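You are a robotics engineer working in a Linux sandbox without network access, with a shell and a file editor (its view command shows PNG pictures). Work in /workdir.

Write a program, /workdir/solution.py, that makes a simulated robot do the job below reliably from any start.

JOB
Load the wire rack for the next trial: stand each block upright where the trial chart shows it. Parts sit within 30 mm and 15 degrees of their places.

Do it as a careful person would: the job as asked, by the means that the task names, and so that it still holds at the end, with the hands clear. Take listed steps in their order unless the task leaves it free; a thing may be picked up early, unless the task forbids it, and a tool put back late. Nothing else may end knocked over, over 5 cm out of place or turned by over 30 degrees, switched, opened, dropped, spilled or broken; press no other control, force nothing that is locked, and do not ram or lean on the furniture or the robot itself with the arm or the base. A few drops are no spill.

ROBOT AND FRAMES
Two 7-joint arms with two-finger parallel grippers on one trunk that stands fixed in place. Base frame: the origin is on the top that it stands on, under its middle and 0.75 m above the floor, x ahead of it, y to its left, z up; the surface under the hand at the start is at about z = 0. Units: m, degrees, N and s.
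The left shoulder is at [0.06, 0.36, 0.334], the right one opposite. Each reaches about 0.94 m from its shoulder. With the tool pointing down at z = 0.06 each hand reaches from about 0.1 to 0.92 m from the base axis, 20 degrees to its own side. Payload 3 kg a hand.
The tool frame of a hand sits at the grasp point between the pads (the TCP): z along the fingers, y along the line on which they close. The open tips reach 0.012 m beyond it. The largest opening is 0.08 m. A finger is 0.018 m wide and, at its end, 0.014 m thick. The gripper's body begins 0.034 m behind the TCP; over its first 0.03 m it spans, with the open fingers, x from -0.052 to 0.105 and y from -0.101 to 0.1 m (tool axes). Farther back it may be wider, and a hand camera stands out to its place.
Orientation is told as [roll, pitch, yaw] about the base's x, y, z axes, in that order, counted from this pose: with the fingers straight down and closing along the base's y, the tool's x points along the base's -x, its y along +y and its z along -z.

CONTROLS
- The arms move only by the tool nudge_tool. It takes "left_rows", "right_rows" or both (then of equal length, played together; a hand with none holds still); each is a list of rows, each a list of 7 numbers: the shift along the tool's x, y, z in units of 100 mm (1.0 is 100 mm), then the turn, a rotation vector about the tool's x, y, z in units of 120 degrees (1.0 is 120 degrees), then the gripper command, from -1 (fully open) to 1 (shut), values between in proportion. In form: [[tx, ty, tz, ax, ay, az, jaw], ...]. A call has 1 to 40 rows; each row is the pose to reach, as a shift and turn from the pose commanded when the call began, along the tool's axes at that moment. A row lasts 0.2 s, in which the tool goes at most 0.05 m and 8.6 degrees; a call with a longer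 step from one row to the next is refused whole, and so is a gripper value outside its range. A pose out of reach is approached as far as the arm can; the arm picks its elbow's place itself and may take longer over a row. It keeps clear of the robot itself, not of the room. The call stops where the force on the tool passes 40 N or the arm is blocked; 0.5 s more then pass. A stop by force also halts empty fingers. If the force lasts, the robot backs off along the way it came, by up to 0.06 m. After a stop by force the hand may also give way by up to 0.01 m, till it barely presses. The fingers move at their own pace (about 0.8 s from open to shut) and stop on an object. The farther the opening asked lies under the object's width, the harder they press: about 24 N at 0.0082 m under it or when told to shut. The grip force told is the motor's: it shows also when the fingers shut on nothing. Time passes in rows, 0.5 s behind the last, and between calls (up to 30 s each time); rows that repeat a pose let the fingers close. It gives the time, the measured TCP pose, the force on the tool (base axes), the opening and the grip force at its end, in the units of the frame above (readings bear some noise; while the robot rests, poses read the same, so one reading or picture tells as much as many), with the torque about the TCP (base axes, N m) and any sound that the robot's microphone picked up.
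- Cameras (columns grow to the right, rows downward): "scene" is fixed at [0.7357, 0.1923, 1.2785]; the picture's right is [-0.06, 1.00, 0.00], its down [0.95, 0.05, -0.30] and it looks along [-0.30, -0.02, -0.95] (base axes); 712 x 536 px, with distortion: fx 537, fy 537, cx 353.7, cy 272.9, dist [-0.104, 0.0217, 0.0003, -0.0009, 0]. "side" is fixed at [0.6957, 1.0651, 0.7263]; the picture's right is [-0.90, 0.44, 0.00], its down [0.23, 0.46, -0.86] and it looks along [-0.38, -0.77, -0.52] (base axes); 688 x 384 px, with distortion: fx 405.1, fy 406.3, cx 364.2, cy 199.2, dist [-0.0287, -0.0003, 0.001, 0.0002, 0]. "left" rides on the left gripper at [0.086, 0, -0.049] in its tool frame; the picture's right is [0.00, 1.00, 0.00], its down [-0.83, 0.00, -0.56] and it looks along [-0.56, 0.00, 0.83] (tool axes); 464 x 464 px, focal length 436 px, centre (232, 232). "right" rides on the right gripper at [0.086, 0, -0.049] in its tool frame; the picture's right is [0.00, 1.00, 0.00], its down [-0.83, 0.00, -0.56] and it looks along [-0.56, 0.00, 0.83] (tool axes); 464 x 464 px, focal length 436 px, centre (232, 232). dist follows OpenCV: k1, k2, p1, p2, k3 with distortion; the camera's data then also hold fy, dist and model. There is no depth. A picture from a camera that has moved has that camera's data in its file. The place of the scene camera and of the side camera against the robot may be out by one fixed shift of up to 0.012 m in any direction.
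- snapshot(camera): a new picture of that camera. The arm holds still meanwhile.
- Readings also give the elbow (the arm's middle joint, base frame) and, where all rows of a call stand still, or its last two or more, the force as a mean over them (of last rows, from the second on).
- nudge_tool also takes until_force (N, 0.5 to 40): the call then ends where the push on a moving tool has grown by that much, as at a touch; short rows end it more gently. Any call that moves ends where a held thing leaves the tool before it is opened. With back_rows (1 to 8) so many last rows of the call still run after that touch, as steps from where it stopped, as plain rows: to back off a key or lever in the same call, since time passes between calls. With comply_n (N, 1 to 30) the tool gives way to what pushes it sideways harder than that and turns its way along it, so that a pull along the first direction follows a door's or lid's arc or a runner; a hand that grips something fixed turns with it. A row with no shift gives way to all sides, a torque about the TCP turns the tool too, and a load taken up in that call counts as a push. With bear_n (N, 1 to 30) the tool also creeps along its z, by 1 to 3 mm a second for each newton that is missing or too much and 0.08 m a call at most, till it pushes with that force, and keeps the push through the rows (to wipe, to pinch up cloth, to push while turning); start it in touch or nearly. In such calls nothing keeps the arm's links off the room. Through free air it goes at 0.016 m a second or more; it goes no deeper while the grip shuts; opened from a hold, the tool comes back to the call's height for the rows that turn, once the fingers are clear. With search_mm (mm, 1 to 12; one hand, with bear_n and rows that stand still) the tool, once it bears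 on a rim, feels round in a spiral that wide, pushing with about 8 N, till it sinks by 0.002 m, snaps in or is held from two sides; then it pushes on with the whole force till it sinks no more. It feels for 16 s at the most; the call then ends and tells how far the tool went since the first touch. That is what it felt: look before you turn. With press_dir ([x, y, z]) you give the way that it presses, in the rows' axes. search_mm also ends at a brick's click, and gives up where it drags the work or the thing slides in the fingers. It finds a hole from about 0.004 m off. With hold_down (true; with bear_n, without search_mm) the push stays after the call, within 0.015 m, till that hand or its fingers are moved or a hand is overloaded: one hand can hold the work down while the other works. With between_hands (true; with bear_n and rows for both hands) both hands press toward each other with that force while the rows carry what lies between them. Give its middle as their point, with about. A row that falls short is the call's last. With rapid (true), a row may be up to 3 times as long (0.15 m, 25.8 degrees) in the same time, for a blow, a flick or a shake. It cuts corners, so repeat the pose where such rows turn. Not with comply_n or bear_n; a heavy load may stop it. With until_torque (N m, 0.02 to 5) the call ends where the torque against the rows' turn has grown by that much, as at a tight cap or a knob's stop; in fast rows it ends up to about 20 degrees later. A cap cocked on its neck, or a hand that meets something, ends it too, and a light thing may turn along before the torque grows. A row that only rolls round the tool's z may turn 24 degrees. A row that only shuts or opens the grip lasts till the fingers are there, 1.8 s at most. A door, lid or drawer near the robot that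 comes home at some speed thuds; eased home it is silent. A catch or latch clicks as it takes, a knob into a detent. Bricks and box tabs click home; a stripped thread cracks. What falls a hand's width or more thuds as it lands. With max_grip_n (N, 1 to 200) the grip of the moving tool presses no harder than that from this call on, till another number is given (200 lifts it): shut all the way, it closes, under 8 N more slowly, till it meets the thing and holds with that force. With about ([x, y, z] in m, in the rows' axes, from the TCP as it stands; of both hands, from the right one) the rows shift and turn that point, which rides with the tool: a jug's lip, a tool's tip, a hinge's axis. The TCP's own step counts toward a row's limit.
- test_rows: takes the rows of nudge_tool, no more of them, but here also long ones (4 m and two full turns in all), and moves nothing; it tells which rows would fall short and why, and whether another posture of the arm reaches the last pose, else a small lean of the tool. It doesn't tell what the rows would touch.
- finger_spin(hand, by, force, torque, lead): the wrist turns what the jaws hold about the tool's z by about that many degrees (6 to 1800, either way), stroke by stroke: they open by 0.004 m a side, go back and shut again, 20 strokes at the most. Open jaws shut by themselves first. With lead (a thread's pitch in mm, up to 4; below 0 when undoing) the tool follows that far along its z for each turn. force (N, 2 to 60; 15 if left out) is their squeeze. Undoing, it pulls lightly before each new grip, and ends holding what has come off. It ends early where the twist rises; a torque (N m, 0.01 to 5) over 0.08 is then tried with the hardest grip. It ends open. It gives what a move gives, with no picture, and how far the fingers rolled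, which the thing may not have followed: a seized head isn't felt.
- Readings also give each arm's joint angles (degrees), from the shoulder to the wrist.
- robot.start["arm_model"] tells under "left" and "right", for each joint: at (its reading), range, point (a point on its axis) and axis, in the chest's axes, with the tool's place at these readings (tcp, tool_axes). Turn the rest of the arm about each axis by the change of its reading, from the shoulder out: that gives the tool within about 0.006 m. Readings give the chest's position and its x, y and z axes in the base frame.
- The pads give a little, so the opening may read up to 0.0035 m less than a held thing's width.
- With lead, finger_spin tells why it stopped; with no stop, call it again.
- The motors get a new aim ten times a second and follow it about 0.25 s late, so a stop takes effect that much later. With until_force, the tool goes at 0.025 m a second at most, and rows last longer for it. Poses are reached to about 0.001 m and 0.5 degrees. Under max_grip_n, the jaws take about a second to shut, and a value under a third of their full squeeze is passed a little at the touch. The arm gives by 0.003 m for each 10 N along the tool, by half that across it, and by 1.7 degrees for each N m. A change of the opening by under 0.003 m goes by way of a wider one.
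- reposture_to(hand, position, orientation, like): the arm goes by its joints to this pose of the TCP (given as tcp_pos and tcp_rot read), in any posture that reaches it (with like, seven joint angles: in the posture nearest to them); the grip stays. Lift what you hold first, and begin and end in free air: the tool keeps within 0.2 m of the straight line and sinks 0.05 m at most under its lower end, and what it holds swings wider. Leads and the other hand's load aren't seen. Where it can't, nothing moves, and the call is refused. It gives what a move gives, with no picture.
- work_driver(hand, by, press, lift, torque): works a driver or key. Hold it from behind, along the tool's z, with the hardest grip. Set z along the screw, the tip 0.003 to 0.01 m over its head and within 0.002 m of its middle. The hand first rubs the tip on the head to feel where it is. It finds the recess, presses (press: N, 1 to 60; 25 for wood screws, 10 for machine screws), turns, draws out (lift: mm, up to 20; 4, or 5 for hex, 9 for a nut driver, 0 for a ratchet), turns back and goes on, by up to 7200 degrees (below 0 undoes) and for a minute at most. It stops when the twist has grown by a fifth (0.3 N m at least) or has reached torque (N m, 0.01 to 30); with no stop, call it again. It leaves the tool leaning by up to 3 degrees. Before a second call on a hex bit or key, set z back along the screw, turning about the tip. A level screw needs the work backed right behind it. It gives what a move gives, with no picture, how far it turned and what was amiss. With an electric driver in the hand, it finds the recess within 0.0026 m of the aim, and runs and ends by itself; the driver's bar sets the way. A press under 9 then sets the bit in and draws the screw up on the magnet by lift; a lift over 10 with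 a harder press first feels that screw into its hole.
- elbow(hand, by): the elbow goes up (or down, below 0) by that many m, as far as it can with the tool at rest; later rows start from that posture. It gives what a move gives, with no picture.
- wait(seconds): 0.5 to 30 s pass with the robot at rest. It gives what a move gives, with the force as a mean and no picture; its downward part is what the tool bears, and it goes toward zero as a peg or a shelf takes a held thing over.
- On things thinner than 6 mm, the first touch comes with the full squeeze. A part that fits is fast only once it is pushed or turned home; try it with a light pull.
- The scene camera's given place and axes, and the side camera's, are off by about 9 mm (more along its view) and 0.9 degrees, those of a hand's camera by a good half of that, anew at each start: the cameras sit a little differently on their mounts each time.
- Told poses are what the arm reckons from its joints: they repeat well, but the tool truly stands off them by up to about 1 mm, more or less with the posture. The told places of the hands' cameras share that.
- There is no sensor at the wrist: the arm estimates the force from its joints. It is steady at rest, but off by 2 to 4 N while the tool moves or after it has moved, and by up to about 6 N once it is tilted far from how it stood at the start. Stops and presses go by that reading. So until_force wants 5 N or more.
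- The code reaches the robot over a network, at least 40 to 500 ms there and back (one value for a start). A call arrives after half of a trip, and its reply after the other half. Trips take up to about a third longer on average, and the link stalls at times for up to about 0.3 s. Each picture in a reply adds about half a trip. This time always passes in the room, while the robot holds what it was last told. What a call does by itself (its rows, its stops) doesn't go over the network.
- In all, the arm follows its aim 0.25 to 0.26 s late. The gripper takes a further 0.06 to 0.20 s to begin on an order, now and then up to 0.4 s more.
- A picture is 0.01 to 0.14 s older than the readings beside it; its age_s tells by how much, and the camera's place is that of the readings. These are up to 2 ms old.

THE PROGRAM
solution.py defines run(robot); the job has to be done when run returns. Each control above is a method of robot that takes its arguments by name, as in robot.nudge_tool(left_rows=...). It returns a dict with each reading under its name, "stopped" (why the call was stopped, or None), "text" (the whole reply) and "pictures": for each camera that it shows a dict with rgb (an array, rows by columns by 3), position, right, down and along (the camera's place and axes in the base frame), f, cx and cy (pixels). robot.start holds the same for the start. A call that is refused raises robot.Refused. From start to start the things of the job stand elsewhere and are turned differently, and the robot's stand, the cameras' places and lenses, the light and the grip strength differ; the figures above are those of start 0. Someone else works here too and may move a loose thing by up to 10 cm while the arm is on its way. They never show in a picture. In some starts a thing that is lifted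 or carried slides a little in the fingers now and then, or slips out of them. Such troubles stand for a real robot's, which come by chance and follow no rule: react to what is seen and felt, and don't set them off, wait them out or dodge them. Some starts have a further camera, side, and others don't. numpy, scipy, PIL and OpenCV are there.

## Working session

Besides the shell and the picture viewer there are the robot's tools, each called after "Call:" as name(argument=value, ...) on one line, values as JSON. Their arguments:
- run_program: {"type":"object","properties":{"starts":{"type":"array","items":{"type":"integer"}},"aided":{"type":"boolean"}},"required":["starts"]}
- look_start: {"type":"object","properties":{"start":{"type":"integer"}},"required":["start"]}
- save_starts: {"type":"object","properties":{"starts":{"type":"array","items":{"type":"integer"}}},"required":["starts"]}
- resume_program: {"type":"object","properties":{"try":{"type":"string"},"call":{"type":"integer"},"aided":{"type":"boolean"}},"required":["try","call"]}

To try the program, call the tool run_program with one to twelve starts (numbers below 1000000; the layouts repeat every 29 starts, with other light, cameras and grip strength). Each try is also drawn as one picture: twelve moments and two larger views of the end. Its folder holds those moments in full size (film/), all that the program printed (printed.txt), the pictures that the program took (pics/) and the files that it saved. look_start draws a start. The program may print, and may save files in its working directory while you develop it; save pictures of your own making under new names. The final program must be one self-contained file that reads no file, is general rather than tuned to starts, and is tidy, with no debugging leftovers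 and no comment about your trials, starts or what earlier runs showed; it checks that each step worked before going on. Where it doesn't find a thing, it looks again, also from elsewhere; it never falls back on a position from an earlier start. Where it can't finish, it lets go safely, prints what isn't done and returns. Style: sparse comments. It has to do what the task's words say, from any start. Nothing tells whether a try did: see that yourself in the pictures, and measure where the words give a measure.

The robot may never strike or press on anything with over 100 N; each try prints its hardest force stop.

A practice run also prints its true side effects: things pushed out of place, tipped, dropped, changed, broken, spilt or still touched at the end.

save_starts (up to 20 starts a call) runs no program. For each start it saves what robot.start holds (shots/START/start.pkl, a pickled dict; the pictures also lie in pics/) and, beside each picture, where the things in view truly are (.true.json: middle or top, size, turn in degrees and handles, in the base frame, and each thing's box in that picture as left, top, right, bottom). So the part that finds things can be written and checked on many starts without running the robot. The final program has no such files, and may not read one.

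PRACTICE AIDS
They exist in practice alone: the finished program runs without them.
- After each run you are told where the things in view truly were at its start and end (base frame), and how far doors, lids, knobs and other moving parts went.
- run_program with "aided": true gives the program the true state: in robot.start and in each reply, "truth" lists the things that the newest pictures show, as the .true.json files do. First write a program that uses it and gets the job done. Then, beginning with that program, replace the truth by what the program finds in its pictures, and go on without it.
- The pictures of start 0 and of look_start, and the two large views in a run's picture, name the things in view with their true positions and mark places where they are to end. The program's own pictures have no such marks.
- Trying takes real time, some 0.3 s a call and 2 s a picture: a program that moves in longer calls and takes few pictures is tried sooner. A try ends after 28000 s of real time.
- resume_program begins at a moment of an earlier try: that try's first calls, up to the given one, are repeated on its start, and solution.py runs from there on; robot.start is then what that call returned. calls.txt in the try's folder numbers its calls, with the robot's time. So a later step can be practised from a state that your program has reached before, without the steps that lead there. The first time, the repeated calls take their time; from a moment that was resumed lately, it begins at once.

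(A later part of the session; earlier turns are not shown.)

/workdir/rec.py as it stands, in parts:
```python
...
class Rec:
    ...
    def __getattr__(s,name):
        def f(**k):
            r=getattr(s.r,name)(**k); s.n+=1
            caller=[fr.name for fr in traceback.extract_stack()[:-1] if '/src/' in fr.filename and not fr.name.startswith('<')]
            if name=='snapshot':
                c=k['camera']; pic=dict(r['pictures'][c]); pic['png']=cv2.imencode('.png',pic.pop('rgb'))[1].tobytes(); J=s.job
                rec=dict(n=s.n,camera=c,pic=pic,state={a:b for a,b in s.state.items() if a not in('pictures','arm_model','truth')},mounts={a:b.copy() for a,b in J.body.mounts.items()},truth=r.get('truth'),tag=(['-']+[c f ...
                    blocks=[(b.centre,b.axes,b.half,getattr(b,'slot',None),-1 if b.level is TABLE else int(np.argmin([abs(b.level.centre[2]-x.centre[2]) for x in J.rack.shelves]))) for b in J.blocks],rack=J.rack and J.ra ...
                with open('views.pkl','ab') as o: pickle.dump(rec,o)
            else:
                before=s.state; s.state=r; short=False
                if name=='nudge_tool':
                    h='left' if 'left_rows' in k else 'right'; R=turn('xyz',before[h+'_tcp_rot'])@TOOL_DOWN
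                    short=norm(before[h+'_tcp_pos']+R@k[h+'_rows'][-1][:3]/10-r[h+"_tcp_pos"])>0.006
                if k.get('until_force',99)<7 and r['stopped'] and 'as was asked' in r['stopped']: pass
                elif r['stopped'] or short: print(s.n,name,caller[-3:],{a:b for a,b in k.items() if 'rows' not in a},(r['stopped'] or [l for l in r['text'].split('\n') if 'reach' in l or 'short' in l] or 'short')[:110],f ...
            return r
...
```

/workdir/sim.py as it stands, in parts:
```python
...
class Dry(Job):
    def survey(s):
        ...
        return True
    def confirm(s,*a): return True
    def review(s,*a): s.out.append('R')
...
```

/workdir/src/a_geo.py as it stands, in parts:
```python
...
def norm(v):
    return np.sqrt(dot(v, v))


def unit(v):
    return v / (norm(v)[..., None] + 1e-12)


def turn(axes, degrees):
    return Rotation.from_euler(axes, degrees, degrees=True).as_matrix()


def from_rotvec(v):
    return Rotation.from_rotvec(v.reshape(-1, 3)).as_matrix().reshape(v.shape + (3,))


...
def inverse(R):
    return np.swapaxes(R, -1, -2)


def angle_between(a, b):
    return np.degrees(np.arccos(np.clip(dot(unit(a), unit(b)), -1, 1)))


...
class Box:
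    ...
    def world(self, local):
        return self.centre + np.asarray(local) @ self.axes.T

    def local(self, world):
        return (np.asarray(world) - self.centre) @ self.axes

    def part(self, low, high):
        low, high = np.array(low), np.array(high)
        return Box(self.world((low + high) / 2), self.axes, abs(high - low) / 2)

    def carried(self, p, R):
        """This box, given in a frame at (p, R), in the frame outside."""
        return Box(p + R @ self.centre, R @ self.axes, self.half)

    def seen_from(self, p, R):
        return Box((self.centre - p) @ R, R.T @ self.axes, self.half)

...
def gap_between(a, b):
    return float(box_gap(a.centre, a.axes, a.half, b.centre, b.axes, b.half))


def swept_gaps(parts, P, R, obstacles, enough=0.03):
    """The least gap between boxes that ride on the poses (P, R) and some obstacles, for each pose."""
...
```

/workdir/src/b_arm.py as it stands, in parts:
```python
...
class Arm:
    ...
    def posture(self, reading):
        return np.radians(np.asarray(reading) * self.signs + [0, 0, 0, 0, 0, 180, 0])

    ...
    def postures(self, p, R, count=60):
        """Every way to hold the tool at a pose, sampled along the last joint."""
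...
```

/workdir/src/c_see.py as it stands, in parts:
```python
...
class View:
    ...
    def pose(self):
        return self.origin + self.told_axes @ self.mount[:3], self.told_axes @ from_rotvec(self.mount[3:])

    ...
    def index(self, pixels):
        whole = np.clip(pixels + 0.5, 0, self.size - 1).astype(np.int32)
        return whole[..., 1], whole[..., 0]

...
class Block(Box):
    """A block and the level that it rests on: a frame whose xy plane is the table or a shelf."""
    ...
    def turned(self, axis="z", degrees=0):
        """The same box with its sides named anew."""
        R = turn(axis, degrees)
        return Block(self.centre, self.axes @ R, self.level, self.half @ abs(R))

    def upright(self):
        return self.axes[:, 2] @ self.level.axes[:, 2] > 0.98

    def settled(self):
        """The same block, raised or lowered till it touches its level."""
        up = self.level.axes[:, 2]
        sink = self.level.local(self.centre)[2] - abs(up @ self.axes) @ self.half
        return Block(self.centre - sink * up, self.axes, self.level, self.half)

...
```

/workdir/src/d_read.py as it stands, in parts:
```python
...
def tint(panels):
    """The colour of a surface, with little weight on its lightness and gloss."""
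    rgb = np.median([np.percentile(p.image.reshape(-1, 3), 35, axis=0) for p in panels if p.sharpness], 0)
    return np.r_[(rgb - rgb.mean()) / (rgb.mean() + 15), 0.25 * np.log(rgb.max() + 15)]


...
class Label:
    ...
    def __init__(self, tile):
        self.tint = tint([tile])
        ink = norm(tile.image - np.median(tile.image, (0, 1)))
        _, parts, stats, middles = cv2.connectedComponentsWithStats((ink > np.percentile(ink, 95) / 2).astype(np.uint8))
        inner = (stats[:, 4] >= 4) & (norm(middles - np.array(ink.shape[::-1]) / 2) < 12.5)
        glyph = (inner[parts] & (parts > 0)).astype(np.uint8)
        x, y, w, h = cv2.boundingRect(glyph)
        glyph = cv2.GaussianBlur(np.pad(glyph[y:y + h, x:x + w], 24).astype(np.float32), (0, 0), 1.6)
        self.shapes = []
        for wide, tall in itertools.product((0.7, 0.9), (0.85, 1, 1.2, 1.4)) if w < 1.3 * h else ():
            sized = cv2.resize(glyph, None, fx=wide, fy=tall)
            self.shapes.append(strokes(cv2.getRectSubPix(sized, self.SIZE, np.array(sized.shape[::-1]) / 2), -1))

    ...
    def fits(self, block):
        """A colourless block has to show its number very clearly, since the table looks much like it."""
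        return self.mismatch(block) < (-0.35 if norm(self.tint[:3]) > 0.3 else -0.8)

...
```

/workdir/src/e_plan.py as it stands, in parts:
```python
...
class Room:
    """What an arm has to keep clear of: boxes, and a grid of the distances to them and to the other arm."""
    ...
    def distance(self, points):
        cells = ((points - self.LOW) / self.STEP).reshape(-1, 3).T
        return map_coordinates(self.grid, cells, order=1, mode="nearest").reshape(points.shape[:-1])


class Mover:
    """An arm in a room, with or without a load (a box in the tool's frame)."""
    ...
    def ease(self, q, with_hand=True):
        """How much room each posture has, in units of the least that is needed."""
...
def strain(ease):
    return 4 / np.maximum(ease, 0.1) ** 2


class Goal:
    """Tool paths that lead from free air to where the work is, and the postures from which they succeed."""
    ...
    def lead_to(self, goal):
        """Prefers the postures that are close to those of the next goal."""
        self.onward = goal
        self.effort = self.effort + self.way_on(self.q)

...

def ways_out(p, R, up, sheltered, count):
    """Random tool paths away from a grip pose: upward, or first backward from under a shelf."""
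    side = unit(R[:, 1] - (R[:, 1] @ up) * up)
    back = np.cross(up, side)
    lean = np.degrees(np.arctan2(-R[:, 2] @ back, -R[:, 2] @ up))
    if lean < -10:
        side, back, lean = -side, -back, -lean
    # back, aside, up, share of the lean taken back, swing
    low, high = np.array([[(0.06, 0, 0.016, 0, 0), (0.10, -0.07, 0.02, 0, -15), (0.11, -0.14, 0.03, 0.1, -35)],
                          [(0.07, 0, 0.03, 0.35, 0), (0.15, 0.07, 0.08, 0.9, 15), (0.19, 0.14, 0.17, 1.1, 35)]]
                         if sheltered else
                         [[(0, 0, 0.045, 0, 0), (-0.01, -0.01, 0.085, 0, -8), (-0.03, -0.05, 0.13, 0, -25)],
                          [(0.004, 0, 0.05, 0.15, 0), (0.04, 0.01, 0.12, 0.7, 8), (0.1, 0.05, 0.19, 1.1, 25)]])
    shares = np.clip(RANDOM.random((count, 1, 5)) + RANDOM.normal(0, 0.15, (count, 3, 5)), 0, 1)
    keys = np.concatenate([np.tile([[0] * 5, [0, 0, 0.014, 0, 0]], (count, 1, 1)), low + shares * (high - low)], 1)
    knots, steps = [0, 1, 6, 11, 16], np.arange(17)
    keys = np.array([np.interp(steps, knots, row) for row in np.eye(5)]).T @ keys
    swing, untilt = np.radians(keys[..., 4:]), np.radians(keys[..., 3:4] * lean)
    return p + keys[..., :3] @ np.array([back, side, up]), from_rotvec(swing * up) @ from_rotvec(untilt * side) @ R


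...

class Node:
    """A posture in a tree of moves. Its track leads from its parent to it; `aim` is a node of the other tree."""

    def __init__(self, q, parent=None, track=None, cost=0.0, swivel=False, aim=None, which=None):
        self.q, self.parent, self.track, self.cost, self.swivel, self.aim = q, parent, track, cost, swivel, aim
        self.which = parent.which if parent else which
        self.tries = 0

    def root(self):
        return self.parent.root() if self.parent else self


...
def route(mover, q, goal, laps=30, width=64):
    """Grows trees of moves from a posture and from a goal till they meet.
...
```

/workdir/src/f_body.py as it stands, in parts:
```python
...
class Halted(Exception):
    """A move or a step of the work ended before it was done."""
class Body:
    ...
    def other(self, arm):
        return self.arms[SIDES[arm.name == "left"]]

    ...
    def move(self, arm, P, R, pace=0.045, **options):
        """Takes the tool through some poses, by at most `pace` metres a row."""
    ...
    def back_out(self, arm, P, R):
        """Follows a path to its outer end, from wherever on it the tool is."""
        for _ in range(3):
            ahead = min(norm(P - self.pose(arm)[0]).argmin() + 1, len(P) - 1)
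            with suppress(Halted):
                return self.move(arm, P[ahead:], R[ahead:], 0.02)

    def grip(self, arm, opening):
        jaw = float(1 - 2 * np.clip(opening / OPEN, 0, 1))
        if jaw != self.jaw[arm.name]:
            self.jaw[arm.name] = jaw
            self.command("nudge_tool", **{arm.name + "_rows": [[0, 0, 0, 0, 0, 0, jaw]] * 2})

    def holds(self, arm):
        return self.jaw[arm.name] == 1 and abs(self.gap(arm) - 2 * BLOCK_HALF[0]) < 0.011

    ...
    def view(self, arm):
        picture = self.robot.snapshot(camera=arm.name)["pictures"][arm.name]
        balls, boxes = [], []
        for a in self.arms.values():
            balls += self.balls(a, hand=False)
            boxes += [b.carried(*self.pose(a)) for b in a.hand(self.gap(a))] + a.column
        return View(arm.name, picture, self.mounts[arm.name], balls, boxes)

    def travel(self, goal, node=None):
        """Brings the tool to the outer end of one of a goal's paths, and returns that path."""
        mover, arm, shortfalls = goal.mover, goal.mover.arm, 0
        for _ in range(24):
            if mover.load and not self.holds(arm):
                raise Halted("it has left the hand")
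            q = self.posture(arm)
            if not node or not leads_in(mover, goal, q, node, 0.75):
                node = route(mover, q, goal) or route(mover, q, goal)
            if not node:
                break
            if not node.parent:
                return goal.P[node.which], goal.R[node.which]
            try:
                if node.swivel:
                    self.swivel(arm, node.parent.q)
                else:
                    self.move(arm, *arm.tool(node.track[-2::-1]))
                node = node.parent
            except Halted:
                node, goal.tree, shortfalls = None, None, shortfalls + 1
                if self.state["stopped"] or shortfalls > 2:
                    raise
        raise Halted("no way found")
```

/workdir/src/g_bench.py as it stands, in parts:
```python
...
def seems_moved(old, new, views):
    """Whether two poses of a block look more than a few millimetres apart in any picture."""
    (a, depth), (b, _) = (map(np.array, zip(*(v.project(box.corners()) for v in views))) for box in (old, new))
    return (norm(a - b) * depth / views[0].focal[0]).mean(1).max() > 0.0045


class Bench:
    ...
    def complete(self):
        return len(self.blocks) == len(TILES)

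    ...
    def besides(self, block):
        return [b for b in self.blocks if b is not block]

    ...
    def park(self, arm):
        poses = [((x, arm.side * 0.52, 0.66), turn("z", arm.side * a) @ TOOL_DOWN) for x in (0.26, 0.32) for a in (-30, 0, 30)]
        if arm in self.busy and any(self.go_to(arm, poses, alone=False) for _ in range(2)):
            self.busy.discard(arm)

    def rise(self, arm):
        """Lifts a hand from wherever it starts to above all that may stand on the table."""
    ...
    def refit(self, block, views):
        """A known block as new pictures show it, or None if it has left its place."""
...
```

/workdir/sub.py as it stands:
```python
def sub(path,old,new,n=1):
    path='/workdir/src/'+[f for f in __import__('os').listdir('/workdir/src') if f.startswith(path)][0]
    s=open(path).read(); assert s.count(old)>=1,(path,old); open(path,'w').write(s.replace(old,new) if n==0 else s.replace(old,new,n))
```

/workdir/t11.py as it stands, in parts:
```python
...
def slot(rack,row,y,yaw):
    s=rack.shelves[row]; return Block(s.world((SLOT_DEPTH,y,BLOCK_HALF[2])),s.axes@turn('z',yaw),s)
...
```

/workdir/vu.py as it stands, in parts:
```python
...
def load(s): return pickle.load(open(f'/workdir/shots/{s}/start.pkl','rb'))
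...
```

```bash
cd /workdir; cat > e4.py <<'EOF'
from sub import sub
sub('d_read','''        self.tint = tint([tile])
''','''        self.tint = tint([tile])
        self.colourful = norm(self.tint[:3]) > 0.25
''')
sub('d_read','''(-0.35 if norm(self.tint[:3]) > 0.3 else -0.8)''','''(-0.35 if self.colourful else -0.78)''')
s=open('src/e_plan.py').read()
a=s.index('def ways_out('); b=s.index('class Node:')
s=s[:a]+'''# The least and most that a hand has gone at three points of its way from a block:
# back, aside, up, share of the lean taken back, swing
UPWARD = np.array([[(0, 0, 0.045, 0, 0), (-0.01, -0.01, 0.085, 0, -8), (-0.03, -0.05, 0.13, 0, -25)],
                   [(0.004, 0, 0.05, 0.15, 0), (0.04, 0.01, 0.12, 0.7, 8), (0.1, 0.05, 0.19, 1.1, 25)]])
BACKWARD = np.array([[(0.06, 0, 0.016, 0, 0), (0.10, -0.07, 0.02, 0, -15), (0.11, -0.14, 0.03, 0.1, -35)],
                     [(0.07, 0, 0.03, 0.35, 0), (0.15, 0.07, 0.08, 0.9, 15), (0.19, 0.14, 0.17, 1.1, 35)]])


def ways_out(p, R, up, shelter, count):
    """Random tool paths away from a grip pose. The share `shelter` of them first go backward, as from under a shelf."""
    side = unit(R[:, 1] - (R[:, 1] @ up) * up)
    back = np.cross(up, side)
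    lean = np.degrees(np.arctan2(-R[:, 2] @ back, -R[:, 2] @ up))
    if lean < -10:
        side, back, lean = -side, -back, -lean
    low, high = np.where(RANDOM.random((count, 1, 1)) < shelter, BACKWARD[:, None], UPWARD[:, None])
    shares = np.clip(RANDOM.random((count, 1, 5)) + RANDOM.normal(0, 0.15, (count, 3, 5)), 0, 1)
    keys = np.concatenate([np.tile([[0] * 5, [0, 0, 0.014, 0, 0]], (count, 1, 1)), low + shares * (high - low)], 1)
    knots, steps = [0, 1, 6, 11, 16], np.arange(17)
    keys = np.array([np.interp(steps, knots, row) for row in np.eye(5)]).T @ keys
    swing, untilt = np.radians(keys[..., 4:]), np.radians(keys[..., 3:4] * lean)
    return p + keys[..., :3] @ np.array([back, side, up]), from_rotvec(swing * up) @ from_rotvec(untilt * side) @ R


def hand_room(mover, P, R, block, opening):
    """For paths from a block outward, the room round the hand, empty and loaded, in units of what is needed."""
    needed = np.interp(np.arange(P.shape[1]), [0, 3, 12], [0.004, 0.005, 0.014])
    boxes = [b for b in mover.room.boxes if b.distance(block.centre) < 0.45]
    hand = mover.arm.hand(opening)
    gaps = swept_gaps(hand, P, R, boxes)
    brushes = swept_gaps(hand, P, R, [block], 0.01).min(1) < 0.0025
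    if P.shape[1] > 1:
        lifted = mover.load.carried(P[0, 1], R[0, 1])
        neighbours = [b for b in boxes if gap_between(b, lifted) < 0.011]
        others = [b for b in boxes if b not in neighbours]
        gaps[:, 1:] = np.minimum(gaps[:, 1:], swept_gaps([mover.load], P[:, 1:], R[:, 1:], others))
        for neighbour in neighbours:
            beside = swept_gaps([mover.load], P, R, [neighbour])
            brushes |= beside.min(1) < np.minimum(beside[:, 0] - 0.002, 0.005)
    return np.where(brushes, 0, (gaps / needed).min(1))


def station(mover, p, R, block, opening, shelter, watch=False, count=40):
    """The ways to and from a grip pose on a resting block. With `watch`, they begin with the block in view."""
    if R[2, 2] > 0.1 or hand_room(mover, p[None, None], R[None, None], block, opening)[0] < 1:
        return None
    if not (mover.ease(mover.arm.postures(p, R), False) > 1.05).any():
        return None
    P, Rs = ways_out(p, R, block.level.axes[:, 2], shelter, 5 * count)
    eye = P[:, -1] + Rs[:, -1] @ CAMERA_AT
    off = angle_between(block.centre - eye, Rs[:, -1] @ CAMERA_AXES[:, 2])
    outer = P[:, -1, None] + mover.hand[:, :3] @ inverse(Rs[:, -1])
    free = (mover.room.distance(outer) - mover.hand[:, 3]).min(1) > 0.018
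    keep = np.flatnonzero(free & (off < (15 if watch else 180)))[:count]
    if not len(keep):
        return None
    P, Rs, off = P[keep], Rs[keep], off[keep]
    room = hand_room(mover, P, Rs, block, opening)
    good = room >= 1
    costs = strain(room) / 2 + 2 * norm(P[:, -1] - p) + 0.3 * (off > 18)
    return Goal(mover, P[good], Rs[good], costs[good], 18 * count) or None


'''+s[b:]
open('src/e_plan.py','w').write(s)
EOF
python e4.py
cat > src/h_job.py <<'EOF'
# ---------------------------------------------------------------- the job

MOST_MOVES, MOST_TRIES = 8, 20
# the opening beyond the block's width, the hand's shift and turn against its faces (the fingers set it straight), price
GRIPS = [(0.022, 0, 0, 0), (0.013, 0, 0, 0.5)]
TIGHT_GRIPS = [(extra, way * aside, way * twist, price) for extra, aside, twist, price in
               ((0.026, 0, 10, 1), (0.02, 0.005, 0, 1), (0.026, -0.004, 10, 2), (0.026, 0, 20, 3)) for way in (1, -1)]
STANDING_LEANS = (0, 25, -25, 57, 45, -55, -70, 70)
LAYING_LEANS = (90, -90, 65, -65, 120, -120, 135, -135, 40, -40, 155, -155)


def grip_pose(block, lean):
    """The tool's pose on a block, leaning by some degrees from the block's top toward its -x side."""
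    slant, end = min(abs(lean), 180 - abs(lean)), 1 if abs(lean) <= 90 else -1
    x = np.interp(slant, (0, 25, 55, 60, 90), (0, 0.006, 0.011, 0.012, 0.004)) * -np.sign(lean)
    down = np.interp(slant, (0, 25, 60, 90), (0.022, 0.018, 0.018, 0.045))
    return block.world((x, 0, end * (block.half[2] - down))), block.axes @ turn("y", -lean) @ TOOL_DOWN


def holding(place, load):
    """The tool's pose at which a load stands in a place."""
    R = place.axes @ load.axes.T
    return place.centre - R @ load.centre, R


class Pick:
    """A grip on one face of a block, and the ways to it."""

    def __init__(self, block, face, goal, opening, price):
        self.block, self.face, self.goal, self.opening, self.price = block, face, goal, opening, price
        self.arm, self.load = goal.mover.arm, goal.mover.load

    def landed(self, place):
        """The block's pose once it is set down in a place."""
        return Block(place.centre, place.axes @ turn("z", -90 * self.face), place.level, self.block.half).settled()


class Drop:
    """A place for a load, and the ways to it."""

    def __init__(self, place, goal, price):
        self.place, self.goal, self.price = place, goal, price
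        self.cost = price + goal.effort.min()


def by_cost(transfers):
    return sorted(transfers, key=lambda transfer: transfer[0])[:2]


class Job(Bench):
    def __init__(self, robot):
        super().__init__(robot)
        self.moves, self.tries, self.mishaps, self.false_alarms = Counter(), Counter(), Counter(), Counter()
        self.urgent = set()

    def shelter(self, block):
        """The share of the ways from a block that should lead backward before they rise."""
        if block.level in self.rack.shelves[1:]:
            return 1
        return 0.5 * (block.level is TABLE and self.rack.distance(block.centre) < 0.07)

    def in_place(self, block):
        shelf = self.rack.shelves[block.slot // 4]
        x, y, _ = shelf.local(block.centre) - (0, SLOT_PITCH * (1.5 - block.slot % 4), 0)
        yaw = angle_between(block.axes[:, 0], shelf.axes[:, 0]) % 90
        return block.level is shelf and block.upright() and np.hypot(x, y) < 0.023 and min(yaw, 90 - yaw) < 11

    def shows_number(self, block, axes):
        """Whether a block in the rack with these axes has its number in front; waived once it has been moved often."""
        x, y, _ = self.rack.axes[:, 0] @ axes
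        return block.numbered[round(np.arctan2(y, x) / (np.pi / 2)) % 4] or self.tries[block.slot] >= 3

    # -------- choosing what to move

    def slot_places(self, slot, half):
        """Poses in which a block is in a slot, each with a price. The outer ones leave the hand room at the posts."""
        shelf, across = self.rack.shelves[slot // 4], (1.5 - slot % 4) / 1.5
        if slot < 4:
            ways = [(SLOT_DEPTH, 0.15, yaw, 0) for yaw in (0, 90, -90)]
        elif abs(across) == 1:
            ways = [(SLOT_DEPTH, 0.141, 5, 0), (SLOT_DEPTH, 0.137, 0, 0.5), (-0.011, 0.137, 0, 2)]
        else:
            ways = [(SLOT_DEPTH, 0.141, 0, 0), (-0.01, 0.141, 0, 1.5), (-0.01, 0.141, 5, 2), (-0.01, 0.141, -5, 2),
                    (SLOT_DEPTH, 0.12, 0, 2.5), (SLOT_DEPTH, 0.165, 0, 2.5)]
        return [(Block(shelf.world((x, y * across, half[2])), shelf.axes @ turn("z", yaw * np.sign(across)), shelf, half),
                 price) for x, y, yaw, price in ways]

    def best_drop(self, mover, places, count=40):
        """The cheapest of some places for a load, or None."""
        best, others = None, [b for b in mover.room.boxes if isinstance(b, Block)]
        for place, price in places:
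            if (not best or price + 1.5 < best.cost) and all(gap_between(place, b) > 0.003 for b in others):
                opening = 2 * place.half[:2].max() + 0.01
                goal = station(mover, *holding(place, mover.load), place, opening, self.shelter(place), count=count)
                if goal and (not best or price + goal.effort.min() < best.cost):
                    best = Drop(place, goal, price)
        return best

    def picks(self, mover, block, grips, faces=range(4)):
        """For each of some faces of a block, the first of some grips that works."""
        for face in faces:
            for extra, aside, twist, price in grips:
                held = block.turned("z", 90 * face)
                opening = min(2 * held.half[1] + extra, OPEN)
                held = Box(held.world((0, aside, 0)), held.axes @ turn("z", twist))
                goal = station(mover, *holding(held, mover.load), block, opening, self.shelter(block), True)
                if goal:
                    yield Pick(block, face, goal, opening, price)
                    break

    def mover_for(self, arm, room, block, lean):
        return Mover(arm, room, block.seen_from(*grip_pose(block, lean)))

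    def transfer(self, pick, drop):
        pick.goal.lead_to(drop.goal)
        price = pick.price + drop.price + (pick.arm not in self.busy) + 2 * self.mishaps[pick.block.slot, pick.arm]
        return price + pick.goal.effort.min(), pick, drop

    def slot_drops(self, arm, room, block):
        """Drops that set a block in its slot, one for each lean of the hand."""
        from_above = block.slot < 4 and block.upright() and self.shelter(block) < 1
        for lean in (0, 25) if from_above else (57, 61, 53):
            drop = self.best_drop(self.mover_for(arm, room, block, lean), self.slot_places(block.slot, block.half))
            if drop:
                yield drop

    def direct(self, block):
        """Transfers of a block straight to its slot, and the drops that can set it there."""
        room, transfers, able = self.room(without=block), [], []
        grips = GRIPS + TIGHT_GRIPS * (block.level is not TABLE)
        for arm in self.arms:
            for drop in self.slot_drops(arm, room, block):
                able.append(drop)
                faces = [k for k in range(4) if self.shows_number(block, drop.place.axes @ turn("z", -90 * k))]
                own = [self.transfer(pick, drop) for pick in self.picks(drop.goal.mover, block, grips, faces)]
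                transfers += own
                if any(cost < 9 for cost, _, _ in own):
                    break
        return transfers, sorted(able, key=lambda drop: drop.cost)

    def lanes(self, but):
        """The table in front of the bottom slots that are still to fill."""
        return [self.rack.shelves[2].part((-0.25, y - 0.11, 0), (-0.06, y + 0.11, 0.1))
                for b in self.blocks if b is not but and b.slot >= 8 and not self.in_place(b)
                for y in [0.094 * (9.5 - b.slot)]]

    def free_spots(self, block, count, lying=False):
        """Random places on the table with room round them, each with a price."""
        middle, lanes, spots = self.rack.centre[1], self.lanes(block), []
        others = self.besides(block) + self.fixed.boxes[:-1]
        awkward = [b for b in self.besides(block) if b.slot in self.urgent or not b.upright()]
        for x, y in RANDOM.uniform((0.14, middle - 0.6), (0.44, min(middle + 0.5, 0.75)), (count, 2)):
            axes = turn("yz", (90, RANDOM.uniform(0, 360)) if lying else (0, RANDOM.uniform(-100, 100)))
            spot = Block((x, y, 0), axes, TABLE, block.half).settled()
            if (min(b.distance(spot.centre) for b in others) > (0.1 if lying else 0.08)
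                    and all(b.distance(spot.centre) > 0.16 for b in awkward)):
                in_lanes = sum(gap_between(spot, lane) < 0 for lane in lanes)
                spots.append((spot, 1.5 * in_lanes + 2 * norm(spot.centre - block.centre)))
        return sorted(spots, key=lambda s: s[1])

    def any_picks(self, room, block, leans):
        picks = []
        for grips in (GRIPS, TIGHT_GRIPS):
            for lean in leans:
                if len(picks) < (3 if block.upright() else 6):
                    picks += [pick for arm in self.arms
                              for pick in self.picks(self.mover_for(arm, room, block, lean), block, grips)]
            if picks:
                break
        return picks

    def stepping_stones(self, room, block, able, lying):
        """Spots on the table, the best first, each with the turn that one of some drops gives a block taken from it."""
        stones = []
        for spot, price in self.free_spots(block, 300, lying):
            for drop in able[:3]:
                mover = Mover(drop.goal.mover.arm, room, drop.goal.mover.load)
                goal = station(mover, *holding(spot, mover.load), spot, OPEN, self.shelter(spot), True, 12)
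                if goal:
                    goal.lead_to(drop.goal)
                    stones.append((price + drop.price + goal.effort.min(), spot, drop.place.axes @ spot.axes.T))
                    break
            if not able:
                stones.append((price, spot, None))
            if len(stones) % 10 == 0:
                yield from sorted(stones, key=lambda stone: stone[0])
                stones = []
        yield from sorted(stones, key=lambda stone: stone[0])

    def staging(self, block, able=(), lying=False):
        """Transfers of a block to a spot on the table, if possible one from which it can go on to its slot."""
        room = self.room(without=block)
        picks = self.any_picks(room, block, LAYING_LEANS if lying else STANDING_LEANS)
        for _, spot, onward in itertools.islice(self.stepping_stones(room, block, able, lying), 20 * bool(picks)):
            transfers = []
            for mover, place in itertools.product({pick.goal.mover for pick in picks},
                                                  [spot.turned("z", a) for a in (0, 90, -90, 180)]):
                fitting = [pick for pick in picks if pick.goal.mover is mover
                           and (lying or not able or self.shows_number(block, onward @ pick.landed(place).axes))]
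                drop = fitting and self.best_drop(mover, [(place, 0)], 12)
                transfers += [(pick.price + pick.goal.effort.min() + drop.cost, pick, drop) for pick in fitting if drop]
            if transfers:
                best = {pick.arm: (pick, drop) for _, pick, drop in sorted(transfers, key=lambda t: -t[0])}
                return [self.transfer(*pair) for pair in best.values()]
        return []

    def clearing(self, block, able):
        """Transfers that take away a neighbour which keeps the hand from a block or from its slot."""
        spot = block.centre if able else self.slot_places(block.slot, block.half)[0][0].centre
        near = sorted((b for b in self.besides(block) if norm((b.centre - spot) * (1, 1, 2)) < 0.22),
                      key=lambda b: norm(b.centre - spot))
        for count in range(len(near) + 1):
            room = Room([b for b in self.besides(block) if b not in near[:count]], base=self.fixed)
            if (self.any_picks(room, block, STANDING_LEANS + LAYING_LEANS * (not block.upright())) if able else
                    any(next(self.slot_drops(arm, room, block), None) for arm in self.arms)):
                self.urgent.add(block.slot)
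                for neighbour in reversed(near[:count]):
                    if self.movable(neighbour):
                        yield from by_cost(self.staging(neighbour, self.direct(neighbour)[1]))
                return

    def movable(self, block):
        return self.moves[block.slot] < MOST_MOVES and self.tries[block.slot] < MOST_TRIES

    def options(self):
        """Possible next transfers, the best first. Blocks that have fallen or are astray in the rack come first."""
        waiting = sorted((b for b in self.blocks if not self.in_place(b) and self.movable(b)),
                         key=lambda b: (b.level is TABLE, b.slot // 4, b.slot % 4 in (1, 2), b.slot))
        strays = [b for b in waiting if b.level is not TABLE or not b.upright() or b.slot in self.urgent]
        for group in (strays, [b for b in waiting if b not in strays]):
            able = {}
            for block in group:
                transfers, able[block] = self.direct(block)
                yield from by_cost(transfers)
            in_way = {b: b.level is not TABLE or not b.upright() or any(gap_between(b, lane) < 0 for lane in self.lanes(b))
                      for b in group}
            for block in sorted(group, key=lambda b: (self.moves[b.slot], not able[b], not in_way[b])):
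                if able[block] or in_way[block]:
                    yield from by_cost(self.staging(block, able[block]))
                if not block.upright():
                    yield from by_cost(self.staging(block, able[block], lying=True))
            for block in group:
                yield from self.clearing(block, able[block])

    # -------- moving a block

    def step(self):
        """Tries one transfer. Returns False if there is none left to try."""
        for _, pick, drop in self.options():
            arm = pick.arm
            self.park(self.body.other(arm))
            pick.goal.mover = Mover(arm, self.room(arm))
            drop.goal.mover = Mover(arm, self.room(arm, pick.block), pick.load)
            fetch = route(pick.goal.mover, self.body.posture(arm), pick.goal)
            carry = fetch and route(drop.goal.mover, fetch.root().q, drop.goal)
            if carry:
                self.carry_out(pick, drop, fetch, carry)
                return True
        return False

    def carry_out(self, pick, drop, fetch, carry):
        """Moves a block. After any trouble it frees the hand and looks again."""
        arm, block = pick.arm, pick.block
        self.busy.add(arm)
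        self.tries[block.slot] += 1
        try:
            self.take(pick, fetch)
            self.deliver(pick, drop, carry)
        except Halted as trouble:
            print(f"The block for {slot_name(block.slot)}: {trouble}")
            self.mishaps[block.slot, arm] += 1
            known = block.centre
            spot = self.body.pose(arm)[0] if self.body.jaw[arm.name] == 1 else known
            self.set_aside(pick)
            self.review([] if self.rack.distance(spot) < 0 else [np.r_[spot[:2], 0.05]])
            unmoved = block in self.blocks and norm(block.centre - known) < 0.004
            self.false_alarms[block.slot] = (self.false_alarms[block.slot] + 1) * unmoved

    def check(self, block, arm):
        """Halts if the hand's camera does not show a block where it should be."""
        views = [self.body.view(arm)]
        seen = self.refit(block, views)
        if (not seen or seems_moved(block, seen, views)) and self.false_alarms[block.slot] < 2:
            raise Halted("it is not seen where it should be")

    def take(self, pick, fetch):
        """Watches a block while reaching for it, and lifts it."""
        body, arm, block = self.body, pick.arm, pick.block
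        body.grip(arm, pick.opening)
        P, R = body.travel(pick.goal, fetch)
        try:
            for leg, options in ((slice(-2, 7, -1), {}), (slice(7, None, -1), {"until_force": 10})):
                self.check(block, arm)
                body.move(arm, P[leg], R[leg], 0.02, **options)
            body.grip(arm, 0)
            self.blocks.remove(block)
            if not body.holds(arm):
                body.grip(arm, pick.opening)
                raise Halted("the fingers missed it")
            self.dev('shut', arm)
        finally:
            body.back_out(arm, P, R)

    def deliver(self, pick, drop, carry=None):
        body, arm, block, place = self.body, pick.arm, pick.block, drop.place
        P, R = body.travel(drop.goal, carry)
        self.dev('carried', arm)
        try:
            body.move(arm, P[:9:-1], R[:9:-1], 0.02)
            self.lower(arm, P[9::-1], R[9::-1], place.level.axes[:, 2])
            block.put(pick.landed(place))
            block.level = place.level
            self.blocks.append(block)
            self.moves[block.slot] += 1
            self.false_alarms[block.slot] = 0
        finally:
            body.back_out(arm, P, R)
        self.check(block, arm)

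    def lower(self, arm, P, R, up):
        """Takes a load along the last of its way till it stands, and lets go."""
        with suppress(Halted):
            self.body.move(arm, [*P[:-1], P[-1] + 0.008 * up], R, 0.02, until_force=10)
            self.body.move(arm, [P[-1] - 0.007 * up], R[-1:], 0.0012, until_force=6)
        miss = self.body.pose(arm)[0] - P[-1]
        self.dev('down', arm, miss @ up)
        if not self.body.holds(arm):
            raise Halted("it has left the hand")
        if miss @ up > 0.02 or norm(np.cross(miss, up)) > 0.006:
            raise Halted("something is in its way")
        self.body.grip(arm, self.body.gap(arm) + 0.012)

    def set_aside(self, pick):
        """Stands or lays a block that is still in the hand on the table."""
        arm = pick.arm
        for lying in (False, False, True) * 2:
            if self.body.holds(arm):
                spots = [(spot.turned("z", a), price) for spot, price in self.free_spots(pick.block, 150, lying)[:25]
                         for a in (0, 180)]
                drop = self.best_drop(Mover(arm, self.room(arm), pick.load), spots, 12)
                with suppress(Halted):
                    drop and self.deliver(pick, drop)
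        if self.body.holds(arm):
            p, R = self.body.pose(arm)
            with suppress(Halted):
                self.body.move(arm, [p * (1, 1, 0)], [R], 0.005, until_force=8)
            self.body.grip(arm, OPEN)
            with suppress(Halted):
                self.body.move(arm, [p], [R], 0.02)
        self.body.grip(arm, OPEN)

    def dev(self, tag, arm, *a):
        pass

    def unfilled(self):
        return sorted(set(range(len(TILES))) - {b.slot for b in self.blocks if self.in_place(b)})

    def work(self):
        """Fills the rack, and looks it over till it is right. Returns what is not done."""
        if not self.survey():
            return ["the rack or the chart was not found, so no block was moved"]
        if not self.complete():
            self.review()
        idle_rounds = 0
        while self.unfilled() and idle_rounds < 3:
            before = self.tries.total()
            while self.step():
                pass
            self.review()
            idle_rounds += self.tries.total() == before
        return [f"{slot_name(slot)} is not filled as the chart shows" for slot in self.unfilled()]


def slot_name(slot):
    return f"place {slot % 4 + 1} of the {('top', 'middle', 'bottom')[slot // 4]} shelf"


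def run(robot):
    job = Job(robot)
    undone = job.work()
    for arm in job.arms:
        job.park(arm)
    print("Not done: " + "; ".join(undone) if undone else "All blocks stand where the chart shows them.")
EOF
sed -i 's/    def confirm(s,\*a): return True/    def check(s,*a): pass/' sim.py
export OMP_NUM_THREADS=1; (timeout 560 python sim.py 15 1 3 0 > o1.txt 2>&1 &); timeout 560 python sim.py 13 24 11 5 > o2.txt 2>&1; sleep 5; cat o1.txt o2.txt
```

```text
15 0.2 12 12 cpu 179 t 780 7r57! 2l0 4l57 5l57 11l57 10r25* 10l57 9l57 6l0* 6l57 8r57 0r25* 0l0 3l25* 3l0 1r25* 1l25 R []
1 0.1 12 12 cpu 90 t 581 7r57! 0l0 3l0 1l0 5l61 2l0 4l57 9l57 10r53 6r57 11r57 8r25* 8r57 R []
3 0.0 12 12 cpu 128 t 604 7l57! 0l0 3l25 4r57 8r53 11r57 10r53 6r57 2r57* 2l0 1l25* 1l0 5l57 9l57 R []
13 0.05 12 12 cpu 103 t 724 7r57 0l25 1r25 2l0 4l57 5l57 6l0* 6l57 10l57 9l61 8r25* 8l57 11r57 3l25* 3r25 R []
The block for place 2 of the bottom shelf: the arm fell short
24 0.2 12 12 cpu 112 t 708 7r57! 0l0 3l0 1l0 4l57 5l57 6l0* 6r57 11l57 10l57 2l25* 2l0 8r53 9l0* 9l0* R 9l61 R []
11 0.4 12 12 cpu 77 t 604 7l57! 0l0 1l25 2l0 4l57 5l57 6l57 8l57 9l57 3l57* 3l0 11l53 10r25* 10r53 R []
5 0.3 12 12 cpu 128 t 807 7l57! 0l0 3l0 1l0 2l0 6l57 11l57 4l0* 4l57 5l25* 5l57 10l57 8l0* 9l0* 8l53 10r57* 9r57 10r57 R []
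```

```bash
cd /workdir; cp harness.py solution.py; export OMP_NUM_THREADS=1; nohup nice -n 15 python sim.py 0 2 4 6 7 8 9 10 12 14 16 17 18 19 20 21 22 23 25 26 27 28 > o1.txt 2>&1 &
sleep 1; echo started
```

```text
started
```

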